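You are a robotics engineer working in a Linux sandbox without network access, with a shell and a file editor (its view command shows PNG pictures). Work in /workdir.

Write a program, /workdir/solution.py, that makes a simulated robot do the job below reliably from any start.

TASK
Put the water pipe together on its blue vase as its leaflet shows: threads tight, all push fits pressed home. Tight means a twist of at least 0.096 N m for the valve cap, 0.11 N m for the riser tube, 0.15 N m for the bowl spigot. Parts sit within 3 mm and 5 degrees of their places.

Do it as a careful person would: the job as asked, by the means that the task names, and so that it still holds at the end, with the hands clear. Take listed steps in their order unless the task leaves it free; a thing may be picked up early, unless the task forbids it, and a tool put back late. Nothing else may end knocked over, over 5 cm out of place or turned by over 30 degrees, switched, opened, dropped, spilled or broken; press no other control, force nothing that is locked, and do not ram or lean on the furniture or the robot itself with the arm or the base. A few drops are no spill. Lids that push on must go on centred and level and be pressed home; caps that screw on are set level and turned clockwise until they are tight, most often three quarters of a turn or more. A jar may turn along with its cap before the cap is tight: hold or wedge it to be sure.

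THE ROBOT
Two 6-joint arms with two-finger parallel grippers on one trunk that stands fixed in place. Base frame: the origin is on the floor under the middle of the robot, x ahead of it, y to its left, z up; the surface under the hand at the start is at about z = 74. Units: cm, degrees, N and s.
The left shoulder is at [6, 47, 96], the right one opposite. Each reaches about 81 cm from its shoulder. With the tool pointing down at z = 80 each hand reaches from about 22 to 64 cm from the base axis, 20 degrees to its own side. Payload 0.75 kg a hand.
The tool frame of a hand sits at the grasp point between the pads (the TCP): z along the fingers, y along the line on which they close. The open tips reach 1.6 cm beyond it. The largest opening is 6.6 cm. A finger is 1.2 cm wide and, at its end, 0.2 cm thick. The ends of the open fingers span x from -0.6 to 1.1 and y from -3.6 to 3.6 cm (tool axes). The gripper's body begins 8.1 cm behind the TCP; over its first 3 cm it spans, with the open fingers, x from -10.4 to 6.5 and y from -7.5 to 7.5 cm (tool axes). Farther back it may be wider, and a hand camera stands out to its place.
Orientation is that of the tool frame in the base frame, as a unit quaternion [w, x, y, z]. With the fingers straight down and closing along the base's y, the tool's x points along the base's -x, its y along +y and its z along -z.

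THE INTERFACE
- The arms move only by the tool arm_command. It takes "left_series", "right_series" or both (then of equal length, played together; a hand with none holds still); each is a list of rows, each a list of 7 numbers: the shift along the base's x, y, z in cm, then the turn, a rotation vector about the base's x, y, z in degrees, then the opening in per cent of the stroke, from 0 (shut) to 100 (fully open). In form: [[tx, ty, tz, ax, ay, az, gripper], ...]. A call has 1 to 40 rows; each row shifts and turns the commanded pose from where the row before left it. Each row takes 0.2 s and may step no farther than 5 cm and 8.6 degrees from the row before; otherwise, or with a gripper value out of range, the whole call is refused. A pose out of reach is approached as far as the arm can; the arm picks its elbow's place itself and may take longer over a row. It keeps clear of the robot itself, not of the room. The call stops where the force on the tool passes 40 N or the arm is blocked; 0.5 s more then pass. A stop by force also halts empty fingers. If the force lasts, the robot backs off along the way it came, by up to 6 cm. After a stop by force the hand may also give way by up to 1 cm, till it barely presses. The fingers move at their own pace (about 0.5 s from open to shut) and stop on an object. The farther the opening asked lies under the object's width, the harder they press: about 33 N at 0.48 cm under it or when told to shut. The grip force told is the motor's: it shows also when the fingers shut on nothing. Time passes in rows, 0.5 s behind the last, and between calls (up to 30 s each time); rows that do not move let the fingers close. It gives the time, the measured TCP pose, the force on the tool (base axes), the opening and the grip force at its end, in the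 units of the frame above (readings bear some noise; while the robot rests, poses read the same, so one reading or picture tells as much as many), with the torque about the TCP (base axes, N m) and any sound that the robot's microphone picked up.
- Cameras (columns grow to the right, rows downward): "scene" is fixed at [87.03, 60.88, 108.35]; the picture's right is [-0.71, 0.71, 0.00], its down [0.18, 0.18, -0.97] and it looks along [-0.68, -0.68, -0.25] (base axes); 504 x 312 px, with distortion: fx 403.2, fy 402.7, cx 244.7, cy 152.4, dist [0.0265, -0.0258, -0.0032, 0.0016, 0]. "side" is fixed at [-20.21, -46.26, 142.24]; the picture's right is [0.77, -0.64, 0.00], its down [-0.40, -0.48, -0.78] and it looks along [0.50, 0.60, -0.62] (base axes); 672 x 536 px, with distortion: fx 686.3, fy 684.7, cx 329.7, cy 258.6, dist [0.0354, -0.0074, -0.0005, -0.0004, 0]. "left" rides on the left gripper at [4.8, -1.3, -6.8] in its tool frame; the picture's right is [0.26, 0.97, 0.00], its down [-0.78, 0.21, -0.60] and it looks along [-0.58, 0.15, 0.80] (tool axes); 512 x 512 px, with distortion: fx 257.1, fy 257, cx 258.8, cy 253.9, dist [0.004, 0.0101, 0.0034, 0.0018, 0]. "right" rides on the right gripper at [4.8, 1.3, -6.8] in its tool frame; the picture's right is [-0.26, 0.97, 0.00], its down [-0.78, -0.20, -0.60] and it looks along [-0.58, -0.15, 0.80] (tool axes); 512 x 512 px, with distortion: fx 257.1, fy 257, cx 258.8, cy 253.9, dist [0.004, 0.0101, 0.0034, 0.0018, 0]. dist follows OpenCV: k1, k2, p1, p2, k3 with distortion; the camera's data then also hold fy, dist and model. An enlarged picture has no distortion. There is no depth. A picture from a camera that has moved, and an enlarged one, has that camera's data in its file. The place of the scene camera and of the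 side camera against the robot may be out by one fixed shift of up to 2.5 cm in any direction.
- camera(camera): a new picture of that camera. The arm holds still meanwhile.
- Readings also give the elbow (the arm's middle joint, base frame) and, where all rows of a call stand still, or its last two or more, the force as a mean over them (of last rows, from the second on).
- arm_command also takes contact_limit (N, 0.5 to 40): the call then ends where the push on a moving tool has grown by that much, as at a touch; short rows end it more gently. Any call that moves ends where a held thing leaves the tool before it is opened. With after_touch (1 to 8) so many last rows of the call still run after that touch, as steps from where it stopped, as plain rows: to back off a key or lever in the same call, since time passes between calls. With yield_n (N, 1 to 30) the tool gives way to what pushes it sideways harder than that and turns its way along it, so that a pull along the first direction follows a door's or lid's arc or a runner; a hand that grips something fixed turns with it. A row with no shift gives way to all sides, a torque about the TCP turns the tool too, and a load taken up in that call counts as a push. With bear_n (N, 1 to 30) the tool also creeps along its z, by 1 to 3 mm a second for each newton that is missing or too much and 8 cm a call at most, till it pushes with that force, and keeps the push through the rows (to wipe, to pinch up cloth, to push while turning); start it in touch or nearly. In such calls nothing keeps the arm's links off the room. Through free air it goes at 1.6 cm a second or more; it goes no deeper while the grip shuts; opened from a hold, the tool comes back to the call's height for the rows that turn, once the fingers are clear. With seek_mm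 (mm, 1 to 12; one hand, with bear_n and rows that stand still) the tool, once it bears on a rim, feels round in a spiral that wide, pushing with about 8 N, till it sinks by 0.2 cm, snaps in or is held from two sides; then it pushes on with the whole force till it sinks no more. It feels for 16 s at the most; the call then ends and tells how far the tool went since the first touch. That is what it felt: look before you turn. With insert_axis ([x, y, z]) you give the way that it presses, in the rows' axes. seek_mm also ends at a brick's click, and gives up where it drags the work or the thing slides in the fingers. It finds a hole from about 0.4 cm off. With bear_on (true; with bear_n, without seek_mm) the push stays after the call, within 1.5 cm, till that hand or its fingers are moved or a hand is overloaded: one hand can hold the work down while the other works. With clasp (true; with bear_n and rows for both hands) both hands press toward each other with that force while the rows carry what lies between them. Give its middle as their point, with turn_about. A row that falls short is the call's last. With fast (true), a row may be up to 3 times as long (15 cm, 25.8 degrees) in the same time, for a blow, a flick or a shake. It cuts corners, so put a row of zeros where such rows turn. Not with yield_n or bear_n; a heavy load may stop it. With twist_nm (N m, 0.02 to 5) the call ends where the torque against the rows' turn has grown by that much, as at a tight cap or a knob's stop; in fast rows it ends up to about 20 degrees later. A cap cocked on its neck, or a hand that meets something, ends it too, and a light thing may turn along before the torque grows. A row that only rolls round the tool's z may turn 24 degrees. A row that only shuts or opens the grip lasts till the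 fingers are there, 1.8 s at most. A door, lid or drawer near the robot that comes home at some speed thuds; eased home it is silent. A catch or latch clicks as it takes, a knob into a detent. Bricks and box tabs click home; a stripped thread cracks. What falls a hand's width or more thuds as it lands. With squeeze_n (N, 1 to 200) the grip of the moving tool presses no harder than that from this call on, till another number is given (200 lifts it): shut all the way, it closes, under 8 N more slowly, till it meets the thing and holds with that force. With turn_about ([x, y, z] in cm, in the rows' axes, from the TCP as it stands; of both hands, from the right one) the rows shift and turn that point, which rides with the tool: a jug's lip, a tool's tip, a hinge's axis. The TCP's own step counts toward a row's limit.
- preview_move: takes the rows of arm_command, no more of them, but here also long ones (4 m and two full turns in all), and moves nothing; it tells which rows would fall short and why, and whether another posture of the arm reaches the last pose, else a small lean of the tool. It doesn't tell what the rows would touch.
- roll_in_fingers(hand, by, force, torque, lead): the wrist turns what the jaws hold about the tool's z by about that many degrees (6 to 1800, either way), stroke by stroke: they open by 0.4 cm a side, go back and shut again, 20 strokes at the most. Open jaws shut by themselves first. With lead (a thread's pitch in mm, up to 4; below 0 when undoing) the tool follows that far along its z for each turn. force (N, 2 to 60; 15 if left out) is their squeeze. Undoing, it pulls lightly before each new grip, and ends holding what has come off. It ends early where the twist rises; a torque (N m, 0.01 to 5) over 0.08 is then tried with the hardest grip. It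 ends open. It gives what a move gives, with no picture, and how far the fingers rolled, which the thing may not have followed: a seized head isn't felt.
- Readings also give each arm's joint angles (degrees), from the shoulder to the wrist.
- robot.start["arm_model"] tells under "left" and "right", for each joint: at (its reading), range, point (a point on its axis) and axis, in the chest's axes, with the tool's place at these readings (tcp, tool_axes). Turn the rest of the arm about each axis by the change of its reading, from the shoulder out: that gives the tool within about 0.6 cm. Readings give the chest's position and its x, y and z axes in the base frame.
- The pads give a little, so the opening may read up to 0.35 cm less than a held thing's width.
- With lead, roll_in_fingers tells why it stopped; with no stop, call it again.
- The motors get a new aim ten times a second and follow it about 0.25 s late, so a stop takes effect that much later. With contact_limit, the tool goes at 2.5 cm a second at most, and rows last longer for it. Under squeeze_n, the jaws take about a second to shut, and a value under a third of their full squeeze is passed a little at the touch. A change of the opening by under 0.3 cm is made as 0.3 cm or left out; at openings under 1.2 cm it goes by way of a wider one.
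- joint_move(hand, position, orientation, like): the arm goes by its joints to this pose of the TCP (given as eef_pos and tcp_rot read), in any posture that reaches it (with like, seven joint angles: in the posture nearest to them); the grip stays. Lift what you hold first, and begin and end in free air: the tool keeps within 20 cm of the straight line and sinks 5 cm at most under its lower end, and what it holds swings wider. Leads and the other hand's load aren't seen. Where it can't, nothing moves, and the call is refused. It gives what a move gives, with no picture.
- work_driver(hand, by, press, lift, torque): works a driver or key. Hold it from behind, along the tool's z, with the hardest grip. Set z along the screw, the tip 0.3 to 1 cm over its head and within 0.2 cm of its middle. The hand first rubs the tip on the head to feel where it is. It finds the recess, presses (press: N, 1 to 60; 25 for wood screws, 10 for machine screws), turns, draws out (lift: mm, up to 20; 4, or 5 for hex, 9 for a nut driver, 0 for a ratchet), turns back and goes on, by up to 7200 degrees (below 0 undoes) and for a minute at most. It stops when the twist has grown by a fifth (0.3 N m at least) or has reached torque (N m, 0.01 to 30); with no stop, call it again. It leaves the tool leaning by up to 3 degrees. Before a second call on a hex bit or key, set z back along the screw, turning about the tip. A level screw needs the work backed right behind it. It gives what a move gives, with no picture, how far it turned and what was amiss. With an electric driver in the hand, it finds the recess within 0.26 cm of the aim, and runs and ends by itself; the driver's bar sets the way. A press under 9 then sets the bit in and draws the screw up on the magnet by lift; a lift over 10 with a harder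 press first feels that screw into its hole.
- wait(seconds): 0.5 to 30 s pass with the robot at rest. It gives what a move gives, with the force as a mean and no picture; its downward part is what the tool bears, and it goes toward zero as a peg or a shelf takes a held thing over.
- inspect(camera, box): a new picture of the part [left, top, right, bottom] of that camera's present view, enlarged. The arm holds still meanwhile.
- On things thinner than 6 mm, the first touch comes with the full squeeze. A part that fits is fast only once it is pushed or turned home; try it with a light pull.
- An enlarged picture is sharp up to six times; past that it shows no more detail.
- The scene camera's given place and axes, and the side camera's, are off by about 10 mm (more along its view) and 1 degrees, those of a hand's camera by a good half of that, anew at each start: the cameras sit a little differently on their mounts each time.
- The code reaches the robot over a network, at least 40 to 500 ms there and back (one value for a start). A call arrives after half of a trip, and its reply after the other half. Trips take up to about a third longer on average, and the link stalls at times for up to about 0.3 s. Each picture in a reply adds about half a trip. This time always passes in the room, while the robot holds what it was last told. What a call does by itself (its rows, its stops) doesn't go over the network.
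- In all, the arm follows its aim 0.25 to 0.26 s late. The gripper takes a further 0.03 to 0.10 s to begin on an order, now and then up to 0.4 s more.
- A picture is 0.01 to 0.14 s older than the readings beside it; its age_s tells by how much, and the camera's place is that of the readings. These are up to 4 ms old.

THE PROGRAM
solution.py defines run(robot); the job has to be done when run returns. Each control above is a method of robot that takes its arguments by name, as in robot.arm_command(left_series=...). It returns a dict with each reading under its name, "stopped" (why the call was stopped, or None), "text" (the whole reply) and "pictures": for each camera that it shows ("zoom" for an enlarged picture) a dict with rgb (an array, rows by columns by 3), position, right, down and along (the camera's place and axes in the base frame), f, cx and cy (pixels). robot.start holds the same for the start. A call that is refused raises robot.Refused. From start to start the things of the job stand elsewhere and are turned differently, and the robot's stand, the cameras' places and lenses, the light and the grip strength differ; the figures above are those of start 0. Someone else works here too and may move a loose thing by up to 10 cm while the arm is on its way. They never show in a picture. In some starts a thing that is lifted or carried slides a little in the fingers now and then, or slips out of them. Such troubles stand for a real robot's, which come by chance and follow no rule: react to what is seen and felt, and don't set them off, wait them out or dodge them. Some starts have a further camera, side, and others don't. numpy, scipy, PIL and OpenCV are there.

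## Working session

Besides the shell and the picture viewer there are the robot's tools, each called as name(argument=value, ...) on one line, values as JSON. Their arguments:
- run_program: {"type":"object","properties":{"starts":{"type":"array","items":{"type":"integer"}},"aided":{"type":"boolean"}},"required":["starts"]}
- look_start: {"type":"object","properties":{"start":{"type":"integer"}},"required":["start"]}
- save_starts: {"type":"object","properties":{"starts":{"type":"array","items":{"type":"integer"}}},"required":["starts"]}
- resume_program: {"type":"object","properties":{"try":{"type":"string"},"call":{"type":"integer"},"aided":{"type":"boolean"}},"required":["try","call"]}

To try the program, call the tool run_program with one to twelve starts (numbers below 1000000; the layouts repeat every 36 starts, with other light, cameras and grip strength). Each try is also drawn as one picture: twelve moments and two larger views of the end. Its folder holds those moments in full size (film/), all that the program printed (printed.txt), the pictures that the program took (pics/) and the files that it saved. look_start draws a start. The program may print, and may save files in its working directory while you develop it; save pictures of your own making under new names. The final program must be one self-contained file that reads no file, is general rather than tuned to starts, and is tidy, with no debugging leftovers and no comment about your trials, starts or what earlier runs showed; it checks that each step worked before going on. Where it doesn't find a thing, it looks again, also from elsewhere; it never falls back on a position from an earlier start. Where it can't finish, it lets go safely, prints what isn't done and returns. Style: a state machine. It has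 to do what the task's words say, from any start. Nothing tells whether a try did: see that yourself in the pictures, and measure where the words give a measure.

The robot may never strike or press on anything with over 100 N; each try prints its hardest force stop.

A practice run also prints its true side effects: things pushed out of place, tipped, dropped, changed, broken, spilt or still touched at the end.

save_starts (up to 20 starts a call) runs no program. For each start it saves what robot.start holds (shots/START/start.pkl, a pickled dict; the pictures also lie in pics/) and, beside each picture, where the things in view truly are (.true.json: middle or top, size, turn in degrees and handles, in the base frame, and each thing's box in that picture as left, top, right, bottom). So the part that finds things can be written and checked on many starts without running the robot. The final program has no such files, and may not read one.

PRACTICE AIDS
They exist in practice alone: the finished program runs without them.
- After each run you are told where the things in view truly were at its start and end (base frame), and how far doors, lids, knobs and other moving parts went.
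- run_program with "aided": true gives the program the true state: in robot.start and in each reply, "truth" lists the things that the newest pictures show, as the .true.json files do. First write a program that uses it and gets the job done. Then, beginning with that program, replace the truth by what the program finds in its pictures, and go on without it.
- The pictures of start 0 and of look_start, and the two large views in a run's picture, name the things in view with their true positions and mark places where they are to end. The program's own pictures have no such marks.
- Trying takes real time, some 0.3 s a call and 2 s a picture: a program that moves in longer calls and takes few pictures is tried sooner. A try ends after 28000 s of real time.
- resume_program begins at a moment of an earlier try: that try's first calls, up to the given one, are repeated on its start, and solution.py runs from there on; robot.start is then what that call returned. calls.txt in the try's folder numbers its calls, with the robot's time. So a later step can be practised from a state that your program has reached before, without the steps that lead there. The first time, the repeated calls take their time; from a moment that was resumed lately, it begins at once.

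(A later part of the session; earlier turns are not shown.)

```bash
cd /workdir; wc -l dev/src/*.py; ls dev
```

```text
Run 036: processes peak at 1.1 GB -> sandbox memory limits parallel starts
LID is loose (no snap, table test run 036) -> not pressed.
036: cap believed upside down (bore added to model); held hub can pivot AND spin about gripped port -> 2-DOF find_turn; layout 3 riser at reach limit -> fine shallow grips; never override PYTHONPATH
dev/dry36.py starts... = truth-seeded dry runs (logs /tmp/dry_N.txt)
   202 dev/src/a_geom.py
   165 dev/src/b_shapes.py
   107 dev/src/c_parts.py
   263 dev/src/d_vision.py
   161 dev/src/e_belief.py
   154 dev/src/f_arm.py
   314 dev/src/g_sight.py
   339 dev/src/h_plan.py
   240 dev/src/i_look.py
   141 dev/src/j_errands.py
   465 dev/src/k_job.py
  2551 total
armerr.pkl
armerr.py
armfit.py
calfinger.py
calgen.py
calrack.py
calshape.py
ck.py
d36
dry.py
dry36.py
ed.py
exp
fake.py
fingerposes.pkl
from.sh
lg
lib.py
mk.sh
mont.py
mv.py
ov
rackviews.pkl
rg
settle.py
shapes.pkl
shots.py
sm
src
t_ekf.py
t_plan.py
t_scan.py
why.py
```

```bash
cd /workdir/dev; cat src/a_geom.py src/b_shapes.py src/c_parts.py
```

```text
import collections
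import contextlib
import functools
import itertools
import math
import operator
import re

import cv2
import numpy as np
from scipy import ndimage
from scipy.sparse.csgraph import dijkstra
from scipy.spatial import ConvexHull, cKDTree
from scipy.spatial.distance import cdist
from scipy.spatial.transform import Rotation

# ---------------------------------------------------------------- geometry

EX, EY, EZ = np.eye(3)
HANDS = ("left", "right")
OTHER = {"left": "right", "right": "left"}
norm = np.linalg.norm
first = operator.itemgetter(0)
price = operator.attrgetter("cost")


def unit(v):
    v = np.asarray(v, float)
    return v / np.maximum(norm(v, axis=-1, keepdims=True), 1e-12)


def cross(a, b):
    a, b = np.asarray(a, float), np.asarray(b, float)
    return a[..., [1, 2, 0]] * b[..., [2, 0, 1]] - a[..., [2, 0, 1]] * b[..., [1, 2, 0]]


def rot(vector):
    """Rotation matrix of a rotation vector in degrees."""
    return cv2.Rodrigues(np.radians(np.asarray(vector, float)))[0]


def rotvec(R):
    return Rotation.from_matrix(R).as_rotvec(degrees=True)


def angle(a, b):
    return math.degrees(math.acos(min(1.0, max(-1.0, float(unit(a) @ unit(b))))))


def swing(a, b):
    """The shortest rotation that takes direction a to direction b."""
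    axis = cross(a, b)
    if norm(axis) < 1e-9:
        axis = cross(a, EX if abs(unit(a)[0]) < 0.9 else EY)
    return rot(unit(axis) * angle(a, b))


def wrap(degrees):
    return (degrees + 180.0) % 360.0 - 180.0


def heading(v):
    return math.degrees(math.atan2(v[1], v[0]))


def level(degrees):
    """The level unit vector with this heading."""
    return np.array([math.cos(math.radians(degrees)), math.sin(math.radians(degrees)), 0.0])


class Pose:
    """A rigid placement: rotation R and origin p."""

    def __init__(self, R=np.eye(3), p=(0, 0, 0)):
        self.R, self.p = np.array(R, float), np.array(p, float)

    def __matmul__(self, other):
        if isinstance(other, Pose):
            return Pose(self.R @ other.R, self.R @ other.p + self.p)
        return np.asarray(other, float) @ self.R.T + self.p

    @property
    def inv(self):
        return Pose(self.R.T, -self.R.T @ self.p)

    @property
    def axis(self):
        return self.R[:, 2]

    def shifted(self, by):
        return Pose(self.R, self.p + by)

    def turned(self, R, about):
        return Pose(R @ self.R, R @ (self.p - about) + about)

    def toward(self, other, share):
        return Pose(rot(rotvec(other.R @ self.R.T) * share) @ self.R, self.p + (other.p - self.p) * share)


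def difference(pose, other, point):
    """The shift of a body point (cm) and the turn (degrees) from the other pose to this one."""
    return np.r_[pose @ point - other @ point, np.degrees(cv2.Rodrigues(pose.R @ other.R.T)[0].ravel())]


def nudged(pose, change, point):
    return pose.turned(rot(change[3:]), pose @ point).shifted(change[:3])


def spun_like(pose, other):
    """A round thing's pose, turned about its own axis to be as like the other pose as it can."""
    return Pose(swing(other.axis, pose.axis) @ other.R, pose.p)


def tool_axes(azimuth, tilt=0.0, roll=0.0):
    """Fingers down, then leaning by tilt so that they point toward azimuth, then rolled."""
    return rot(EZ * azimuth) @ rot(EY * (180.0 - tilt)) @ rot(EZ * roll)


def turns(axis, a):
    """A stack of rotations by the angles a (radians) about y (axis 1) or z (axis 2)."""
    R = np.zeros(np.shape(a) + (3, 3))
    i, j = (2, 0) if axis == 1 else (0, 1)
    R[..., axis, axis] = 1.0
    R[..., i, i] = R[..., j, j] = np.cos(a)
    R[..., j, i] = np.sin(a)
    R[..., i, j] = -R[..., j, i]
    return R


class Kinematics:
    """One arm: waist, shoulder, elbow and a three-joint wrist. Takes single postures or stacks."""

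    MOVING = [0, 1, 3, 4, 5, 6]

    def __init__(self, start, hand):
        model = start["arm_model"][hand]
        chest = np.array(start["chest position"])
        point = np.array(model["point"]) + chest
        self.side = float(np.sign(model["axis"][0][2]))
        self.limits = np.array(model["range"])[self.MOVING]
        self.shoulder = point[1]
        upper = point[3] - point[1]
        self.upper = norm(upper)
        self.fore = norm(point[5] - point[3])
        self.hand = norm(np.array(model["tcp"]) + chest - point[5])
        out = upper @ level(self.side * model["at"][0])
        self.crank = math.atan2(out, upper[2]) - math.radians(model["at"][1])
        self.signs = np.array([self.side, 1, 1, self.side, 1, self.side])

    def chain(self, q):
        """Tool axes, TCP, elbow, wrist and the six joint axes."""
        a = np.moveaxis(np.radians(q) * self.signs, -1, 0)
        waist = turns(2, a[0])
        fore = waist @ turns(1, a[1] + a[2])
        rolled = fore @ turns(2, a[3])
        R = rolled @ turns(1, a[4]) @ turns(2, a[5])
        elbow = self.shoulder + self.upper * (waist @ turns(1, a[1] + self.crank))[..., 2]
        wrist = elbow + self.fore * fore[..., 2]
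        axes = np.stack([waist[..., 2], waist[..., 1], waist[..., 1], fore[..., 2], rolled[..., 1], R[..., 2]], -2)
        return R, wrist + self.hand * R[..., 2], elbow, wrist, axes * self.signs[:, None]

    def forward(self, q):
        return Pose(*self.chain(q)[:2])

    def jacobian(self, q, point=None):
        """Shift of a point on the tool (cm) and the tool's turn (degrees) for each degree of each joint."""
        _, tcp, elbow, wrist, axes = self.chain(q)
        on = np.array([self.shoulder, self.shoulder, elbow, wrist, wrist, wrist])
        return np.vstack([np.radians(cross(axes, (tcp if point is None else point) - on)).T, axes.T])

    def weights(self, q):
        """About the torque (N m) that the arm's own weight puts on each joint."""
        R, tcp, elbow, wrist, axes = self.chain(q)
        middles = np.array([(self.shoulder + elbow) / 2, (elbow + wrist) / 2, tcp + R @ [-1.2, 0, -12]])
        masses = np.array([[0.8, 0.7, 0.9]] * 2 + [[0, 0.7, 0.9]] + [[0, 0, 0.9]] * 3)
        on = np.array([self.shoulder, self.shoulder, elbow, wrist, wrist, wrist])
        return 0.098 * (cross(masses @ middles - masses.sum(1)[:, None] * on, -EZ) * axes).sum(1)

    def refined(self, q, doubt, pose, precision):
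        """Joint angles known to within doubt, sharpened by a reading of the tool's pose (cm, degrees)."""
        weight = np.repeat(precision, 3) ** -2.0
        J = self.jacobian(q)
        miss = difference(pose, self.forward(q), np.zeros(3))
        return q + np.linalg.solve(J.T * weight @ J + np.eye(6) / doubt ** 2, J.T @ (weight * miss))

    def inverse(self, R, p, near=None):
        """Joint angles, and the room (degrees) left to the nearest limit; below 0 it is out of reach."""
        w = p - self.hand * R[..., 2] - self.shoulder
        out, far = np.hypot(w[..., 0], w[..., 1]), norm(w, axis=-1)
        bend = np.arccos(np.clip((far ** 2 - self.upper ** 2 - self.fore ** 2) / (2 * self.upper * self.fore), -1, 1))
        lean = np.arctan2(out, w[..., 2]) - np.arctan2(self.fore * np.sin(bend), self.upper + self.fore * np.cos(bend))
        waist = np.arctan2(w[..., 1], w[..., 0])
        M = np.swapaxes(turns(2, waist) @ turns(1, lean + bend), -1, -2) @ R
        roll = np.arctan2(M[..., 1, 2], M[..., 0, 2])
        pitch = np.arccos(np.clip(M[..., 2, 2], -1, 1))
        spin = np.arctan2(M[..., 1, 0] - M[..., 0, 1], M[..., 0, 0] + M[..., 1, 1]) - roll
        q = wrap(np.degrees(np.stack([waist, lean - self.crank, bend + self.crank, roll, pitch, spin], -1)) * self.signs)
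        flipped = wrap(q * [1, 1, 1, 1, -1, 1] + [0, 0, 0, 180, 0, 180])
        aim = 0.0 if near is None else np.asarray(near)[..., 3]
        q = np.where((abs(flipped[..., 3] - aim) < abs(q[..., 3] - aim))[..., None], flipped, q)
        room = np.minimum(q - self.limits[:, 0], self.limits[:, 1] - q).min(-1)
        return q, np.minimum(room, np.degrees(bend) - 10.0 - 10.0 * np.maximum(far - self.upper - self.fore, 0))


# ---------------------------------------------------------------- solids that the cameras look for

SOFT = "soft"


class Lathe:
    """A solid of revolution about z. The profile (r, z) runs out along the foot, up the side and back in.

    A corner given as (r, z, SOFT) shows no line of its own; marks are further rings that do show one.
    """

    def __init__(self, profile, at=(0, 0), marks=()):
        self.profile = np.array([corner[:2] for corner in profile], float)
        self.at = np.array([at[0], at[1], 0.0])
        self.marks = np.array(marks, float).reshape(-1, 2)
        self.a, self.b = self.profile, np.roll(self.profile, -1, 0)
        along = unit(self.b - self.a)
        self.normal = along[:, ::-1] * [1, -1]
        self.before = np.roll(self.normal, 1, 0)
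        self.sharp = np.array([len(corner) == 2 for corner in profile])
        i, share = spread(np.full(len(profile), 24))
        self.corners = revolve(self.profile[i], share * 2 * math.pi) + self.at

    def edges(self, eye, step):
        """Points on rims and flanks: place, tangent, outward direction, and whether they lie on an outline."""
        eye = eye - self.at
        rho, facing = math.hypot(eye[0], eye[1]) + 1e-9, math.atan2(eye[1], eye[0])
        rings = np.vstack([self.a, self.marks])
        outward = np.tile([[0.7, 0.7]], (len(self.marks), 1))
        first, second = np.vstack([self.before, outward]), np.vstack([self.normal, outward])
        sharp = np.r_[self.sharp, np.ones(len(self.marks), bool)]
        i, share = spread(2 * math.pi * rings[:, 0] / step)
        phi = share * 2 * math.pi
        sight = np.stack([rho * np.cos(phi) - rings[i, 0], eye[2] - rings[i, 1]], 1)
        front, also = (first[i] * sight).sum(1) > 0, (second[i] * sight).sum(1) > 0
        keep = (front != also) | (sharp[i] & front)
        i, phi, outline = i[keep], phi[keep] + facing, (front != also)[keep]
        rims = (revolve(rings[i], phi), np.stack([-np.sin(phi), np.cos(phi), 0 * phi], 1),
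                revolve(unit(first[i] + second[i]), phi), outline)
        cosine = (self.a[:, 0] - self.normal[:, 1] * (eye[2] - self.a[:, 1]) / np.maximum(self.normal[:, 0], 1e-6)) / rho
        length = norm(self.b - self.a, axis=1) * ((self.normal[:, 0] > 0.02) & (abs(cosine) < 1))
        i, share = spread(length / step)
        phi = facing + np.r_[np.arccos(cosine[i]), -np.arccos(cosine[i])]
        i, share = np.r_[i, i], np.r_[share, share][:, None]
        flanks = (revolve(self.a[i] + (self.b - self.a)[i] * share, phi), revolve(unit(self.b - self.a)[i], phi),
                  revolve(self.normal[i], phi), np.ones(len(i), bool))
        place, tangent, out, outline = (np.concatenate(pair) for pair in zip(rims, flanks))
        return place + self.at, tangent, out, outline

    def hides(self, points, eye):
        p = points - self.at
        d = eye - points
        nr, nz = self.normal.T
        u = (self.normal * self.a).sum(1) - p[:, 2:] * nz
        v = -d[:, 2:] * nz
        dd, pd, pp = ((x[:, :2] * y[:, :2]).sum(1)[:, None] for x, y in ((d, d), (p, d), (p, p)))
        A, B, C = nr ** 2 * dd - v * v, nr ** 2 * pd - u * v, nr ** 2 * pp - u * u
        A = np.where(abs(A) < 1e-12, 1e-12, A)
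        root = np.sqrt(np.maximum(B * B - A * C, 0))
        hit = np.zeros(len(p), bool)
        run = self.b - self.a
        for t in ((-B - root) / A, (-B + root) / A):
            r = np.sqrt(np.maximum(pp + t * (2 * pd + t * dd), 0)) - self.a[:, 0]
            z = p[:, 2:] + t * d[:, 2:] - self.a[:, 1]
            s = r * run[:, 0] + z * run[:, 1]
            hit |= ((t > 0) & (t < 1) & (s > 0) & (s < (run ** 2).sum(1)) & (abs(r * nr + z * nz) < 1e-4)).any(1)
        return hit

    def surface(self, step):
        i, share = spread(norm(self.b - self.a, axis=1) / step + 0.5)
        rings = self.a[i] + (self.b - self.a)[i] * share[:, None]
        j, share = spread(2 * math.pi * rings[:, 0] / step)
        return revolve(rings[j], share * 2 * math.pi) + self.at, revolve(self.normal[i][j], share * 2 * math.pi)


class Hull:
    """A convex solid, given by its corners."""

    def __init__(self, corners, crease=50.0):
        hull = ConvexHull(np.array(corners, float))
        self.corners, self.triangles = hull.points, hull.points[hull.simplices]
        self.normals = hull.equations[:, :3]
        self.planes = np.unique(hull.equations.round(6), axis=0)
        rows = [(*hull.points[np.delete(hull.simplices[f], k)], self.normals[f], self.normals[g])
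                for f, beside in enumerate(hull.neighbors) for k, g in enumerate(beside)
                if g > f and self.normals[f] @ self.normals[g] < 0.9999]
        self.a, self.b, self.first, self.second = np.array(rows).transpose(1, 0, 2)
        self.sharp = (self.first * self.second).sum(1) < math.cos(math.radians(crease))

    def edges(self, eye, step):
        front, also = ((eye - self.a) * self.first).sum(1) > 0, ((eye - self.a) * self.second).sum(1) > 0
        i, share = spread(norm(self.b - self.a, axis=1) / step * ((front != also) | (self.sharp & front)))
        run = (self.b - self.a)[i]
        return self.a[i] + run * share[:, None], unit(run), unit(self.first + self.second)[i], (front != also)[i]

    def hides(self, points, eye):
        here = points @ self.planes[:, :3].T + self.planes[:, 3]
        change = here - (self.planes[:, :3] @ eye + self.planes[:, 3])
        t = here / np.where(abs(change) < 1e-9, 1e-9, change)
        return np.where(change > -1e-9, t, 0).max(1, initial=0) < np.where(change <= -1e-9, t, 1).min(1, initial=1)

    def surface(self, step):
        points, normals = [], []
        for (a, b, c), normal in zip(self.triangles, self.normals):
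            n = int(1.5 * max(norm(b - a), norm(c - a), norm(c - b)) / step) + 1
            i, j = np.triu_indices(n + 1)
            points.append(a + np.outer(i, b - a) / n + np.outer(j - i, c - a) / n)
            normals.append(np.tile(normal, (len(i), 1)))
        points = np.vstack(points)
        keep = np.unique(np.round(points / step) @ [1e6, 1e3, 1], return_index=True)[1]
        return points[keep], np.vstack(normals)[keep]


def spread(counts):
    """For items cut into about these many pieces: each piece's item, and the share of the item at its middle."""
    counts = np.round(counts).astype(int)
    i = np.repeat(np.arange(len(counts)), counts)
    return i, (np.arange(len(i)) - (np.cumsum(counts) - counts)[i] + 0.5) / counts[i]


def revolve(rz, phi):
    return np.stack([rz[:, 0] * np.cos(phi), rz[:, 0] * np.sin(phi), rz[:, 1]], 1)


def block(x, y, z, bevel=0.0):
    corners = np.array(list(itertools.product(x, y, z)), float)
    inward = np.sign(corners.mean(0) - corners) * bevel
    return Hull(np.vstack([corners + inward * (1 - axis) for axis in np.eye(3)]) if bevel else corners)


def peg(radius, z, at=(0, 0)):
    return Lathe([(0, z[0]), (radius, z[0]), (radius, z[1]), (0, z[1])], at)


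class Shape:
    """A rigid thing made of solids."""

    def __init__(self, *solids):
        self.solids = solids
        self.round = len(solids) == 1 and isinstance(solids[0], Lathe)
        self.samples, self.corners = {}, np.vstack([solid.corners for solid in solids])
        self.height = self.corners[:, 2].max()
        self.middle = EZ * (self.corners[:, 2].min() + self.height) / 2
        self.radius = norm(self.corners - self.middle, axis=1).max()

    def edges(self, eye, step):
        found = [np.concatenate(x) for x in zip(*(solid.edges(eye, step) for solid in self.solids))]
        seen = ~self.hides(found[0] + 0.02 * found[2], eye)
        return [x[seen] for x in found]

    def hides(self, points, eye):
        return np.any([solid.hides(points, eye) for solid in self.solids], 0)

    def surface(self, step):
        if step not in self.samples:
            self.samples[step] = [np.concatenate(x) for x in zip(*(solid.surface(step) for solid in self.solids))]
        return self.samples[step]

    def facing(self, eye):
        """Points on the side that an eye sees."""
        points, normals = self.surface(max(0.25, round(self.radius / 9, 1)))
        points = (points + 0.02 * normals)[(unit(eye - points) * normals).sum(1) > 0.3]
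        return points[~self.hides(points, eye)]


# ---------------------------------------------------------------- the kit (cm; z runs up each part as it is fitted)

S = SOFT
PORT = 4.11
TIP = 1.6
PINCH = np.array([0.3, 0.0, 1.2])
TABLE = 74.0
SHAPES = {
    "vase": Shape(Lathe([(0, 0), (5.05, 0), (5.89, 0.85, S), (6.02, 2.7, S), (5.35, 5.0, S), (3.74, 6.98, S),
                         (2.635, 8.61), (2.635, 10.5), (2.195, 10.5), (2.15, 10.2, S), (2.15, 8.0, S), (0, 8.0)],
                        marks=[(6.02, 1.98), (6.05, 2.62)])),
    "white seal": Shape(Lathe([(1.7, 0), (2.05, 0), (2.125, 0.2, S), (2.125, 1.6), (2.65, 1.6), (2.65, 2.5),
                               (1.8, 2.5), (1.7, 2.2, S)])),
    "hub": Shape(Lathe([(0, 0), (0.5, 0), (0.598, 0.2, S), (0.598, 6.68), (1.5, 6.68), (1.69, 7.08, S), (1.69, 8.5),
                        (2.44, 8.5), (2.595, 8.66), (2.595, 10.6), (0.39, 10.6), (0.39, 11.35, S), (0.3, 11.45),
                        (0, 11.45)]),
                 block((-5.37, 5.37), (-1.2, 1.2), (9.02, 10.59), 0.12),
                 Lathe([(0, 10.6), (0.89, 10.6), (0.89, 11.92), (0.7, 11.92), (0.7, 10.7, S), (0, 10.7)], (-PORT, 0)),
                 Lathe([(0, 10.6), (1.15, 10.6), (1.15, 12.11), (0.9, 12.11), (0.9, 10.7, S), (0, 10.7)], (PORT, 0))),
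    "ball": Shape(Lathe([(0.6 * math.sin(a), 0.6 - 0.6 * math.cos(a), S) for a in np.linspace(0, math.pi, 13)])),
    "black seal": Shape(Lathe([(0.5, 0), (0.75, 0), (0.812, 0.2, S), (0.812, 1.0), (1.148, 1.0), (1.148, 1.8),
                               (0.612, 1.8), (0.5, 1.5, S)])),
    "valve cap": Shape(Lathe([(0, 1.3), (0.86, 1.3, S), (0.86, 0.15, S), (0.96, 0), (1.29, 0), (1.29, 1.8),
                              (1.095, 2.0), (0, 2.0)])),
    "hose spigot": Shape(Lathe([(0, 0), (0.39, 0), (0.49, 0.23, S), (0.49, 1.3), (0.8, 1.3), (0.94, 1.44), (0.94, 2.36),
                                (0.8, 2.5), (0.66, 2.5), (0.66, 3.81, S), (0.48, 4.1), (0, 4.1)],
                               marks=[(0.685, z) for z in (2.89, 3.09, 3.39, 3.59)])),
    "riser": Shape(Lathe([(0, 0.9), (0.4, 0.9, S), (0.4, 0.2, S), (0.5, 0), (1.396, 0), (1.396, 1.5), (0.496, 1.5),
                          (0.496, 7.39, S), (0.39, 7.51), (0.39, 8.25, S), (0.28, 8.4), (0, 8.4)])),
    "collar": Shape(Lathe([(0.53, 0), (1.783, 0), (1.783, 0.31, S), (1.095, 2.6), (0.53, 2.6)])),
    "bead": Shape(Lathe([(0.54, 0.2, S), (0.63, 0), (1.08, 0), (1.76, 0.7, S), (1.91, 1.5, S), (1.76, 2.3, S),
                         (1.08, 3.0), (0.63, 3.0), (0.54, 2.8, S)])),
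    "dish": Shape(Lathe([(0.54, 0), (4.98, 0), (5.99, 1.59), (5.72, 1.59), (4.79, 0.26), (0.54, 0.26)])),
    "bowl spigot": Shape(Lathe([(0, 0.9), (0.4, 0.9, S), (0.4, 0.2, S), (0.5, 0), (1.348, 0), (1.348, 1.3), (0.79, 1.3),
                                (0.79, 2.6, S), (0.694, 2.8), (0, 2.8)], marks=[(0.393, 2.81)])),
    "orange seal": Shape(Lathe([(0.815, 0), (1.597, 0), (1.597, 0.79), (1.177, 0.79), (1.177, 1.68, S), (1.08, 2.0),
                                (0.815, 2.0)])),
    "head": Shape(Lathe([(0, 0), (1.787, 0), (1.787, 1.77, S), (1.688, 2.4), (2.687, 3.8), (2.687, 5.2), (2.228, 5.2),
                         (2.228, 3.7), (0, 3.7)])),
    "lid": Shape(Lathe([(0, 0), (2.05, 0), (2.05, 0.65), (2.8, 0.65), (2.8, 0.95), (1.73, 1.58, S), (0.4, 1.62),
                        (0.4, 2.09), (0.57, 2.09), (0.885, 2.39), (0.885, 2.98), (0.6, 3.29), (0, 3.29)])),
    "rack": Shape(block((-2.48, 2.48), (-8.5, 8.5), (0, 0.7)), block((2.48, 5.65), (-2.4, 2.4), (0, 0.7)),
                  block((5.65, 10.47), (-2.41, 2.41), (0, 8.75)), peg(1.76, (8.65, 8.75), (8.06, 0)),
                  peg(0.6, (0.7, 2.3)), peg(0.3, (0.7, 1.88), (0, 6.27)), peg(0.3, (0.7, 1.88), (0, -6.27))),
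    "block": Shape(block((-2.0, 2.0), (-2.0, 2.0), (0, 2.0)), peg(0.55, (1.9, 2.0))),
    "leaflet": Shape(Hull([(x, y, z) for x, z in ((-7.7, 0), (-7.2, 0), (7.6, 26.5), (8.1, 26.5)) for y in (-21, 21)])),
}

FIXTURES = ("rack", "block", "leaflet")
WEIGHTS = {"vase": 5.0, "hub": 2.0, "dish": 1.0, "head": 0.8}
BALANCE = {"hub": 9.2 * EZ}

# Ranges of hue, saturation and brightness against the table, and the things that show them.
PAINTS = {
    "blue": ((190, 225), (0.25, 1.0), (0.2, 3.0), ["vase"]),
    "wood": ((24, 34), (0.3, 0.75), (0.3, 3.0), ["rack", "block"]),
    "clay": ((10, 19), (0.45, 0.85), (0.25, 3.0), ["head"]),
    "green": ((120, 165), (0.2, 1.0), (0.2, 3.0), ["bead"]),
    "orange": ((17, 25), (0.58, 1.0), (0.25, 3.0), ["orange seal"]),
    "red": ((-8, 10), (0.5, 1.0), (0.3, 3.0), ["ball"]),
    "brass": ((33, 55), (0.3, 1.0), (0.25, 3.0), ["collar", "bowl spigot", "valve cap"]),
    "white": ((15, 90), (0.03, 0.22), (0.45, 4.0), ["white seal"]),
    "paper": ((-60, 300), (0.0, 0.25), (1.1, 9.0), []),
    "steel": ((-60, 300), (0.0, 0.14), (0.0, 4.0), ["dish", "hub", "lid", "riser", "hose spigot"]),
    "black": ((-60, 300), (0.0, 0.25), (0.0, 0.5), ["black seal"]),
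}
PAINT = {name: paint for paint, (*_, names) in PAINTS.items() for name in names}


def painted(colour, paint):
    low, high = np.array(PAINTS[paint][:3]).T
    return ((colour >= low) & (colour <= high)).all(-1)


@functools.lru_cache(None)
def rests(name):
    """The ways in which a thing can rest on the table, as poses with its middle above the origin."""
    shape = SHAPES[name]
    points = shape.surface(0.1 if shape.radius < 5 else 0.25)[0]
    leans = [np.eye(3)]
    if name == "hub":
        leans += [rot(EY * 90) @ rot(EZ * spin) for spin in (90, 73, 107)] + [rot(EY * 180)]
    elif name not in FIXTURES + ("ball", "vase"):
        corners = np.vstack([shape.solids[0].profile, shape.solids[0].profile * [-1, 1]])
        hull, weight = ConvexHull(corners), np.array([0, points[:, 2].mean()])
        for (a, b), (nr, nz, _) in zip(corners[hull.simplices], hull.equations):
            if nr > -1e-6 and nz > -0.99 and norm(b - a) > 0.6 and -0.3 < unit(b - a) @ (weight - a) < norm(b - a) + 0.3:
                leans.append(swing([nr, 0, nz], -EZ))
    return [Pose(R, [*-(R @ shape.middle)[:2], TABLE - (points @ R[2]).min()]) for R in leans]


@functools.lru_cache(40)
def fingers(width):
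    """The fingers at this opening, in the tool's frame: their wedge-shaped ends, and their roots."""
    tip = [(x, y, TIP) for x in (-0.16, 0.82) for y in (0, 0.155)]
    waist = [(-1.85, 0.46, -3.07), (-1.95, 2.22, -3.07), (1.74, 0.51, -3.07), (1.74, 2.24, -3.07)]
    root = [(x, y, z) for x, z in [(-1.9, -2.9), (1.75, -2.9), (2.4, -3.9), (2.7, -4.7), (-2.7, -5.3), (2.1, -7.3),
                                   (-2.1, -7.3)] for y in (0.25 - 0.07 * z, 2.5 if z < -3 else 2.2)]
    return [Shape(*(Hull([(x, side * (width / 2 + y), z) for x, y, z in corners], crease=179) for side in (1, -1)))
            for corners in (tip + waist, root)]


RAIL = block((-2.4, 2.4), (-7.5, 7.5), (-9.7, -7.3))
HAND = Shape(RAIL, block((-3.2, 2.6), (-3, 3), (-22, -9.7)), block((-10.4, -3.2), (-2.2, 2.2), (-14.2, -10)),
             block((2.4, 6.5), (-2.3, 2.3), (-8.8, -6.3)))
```

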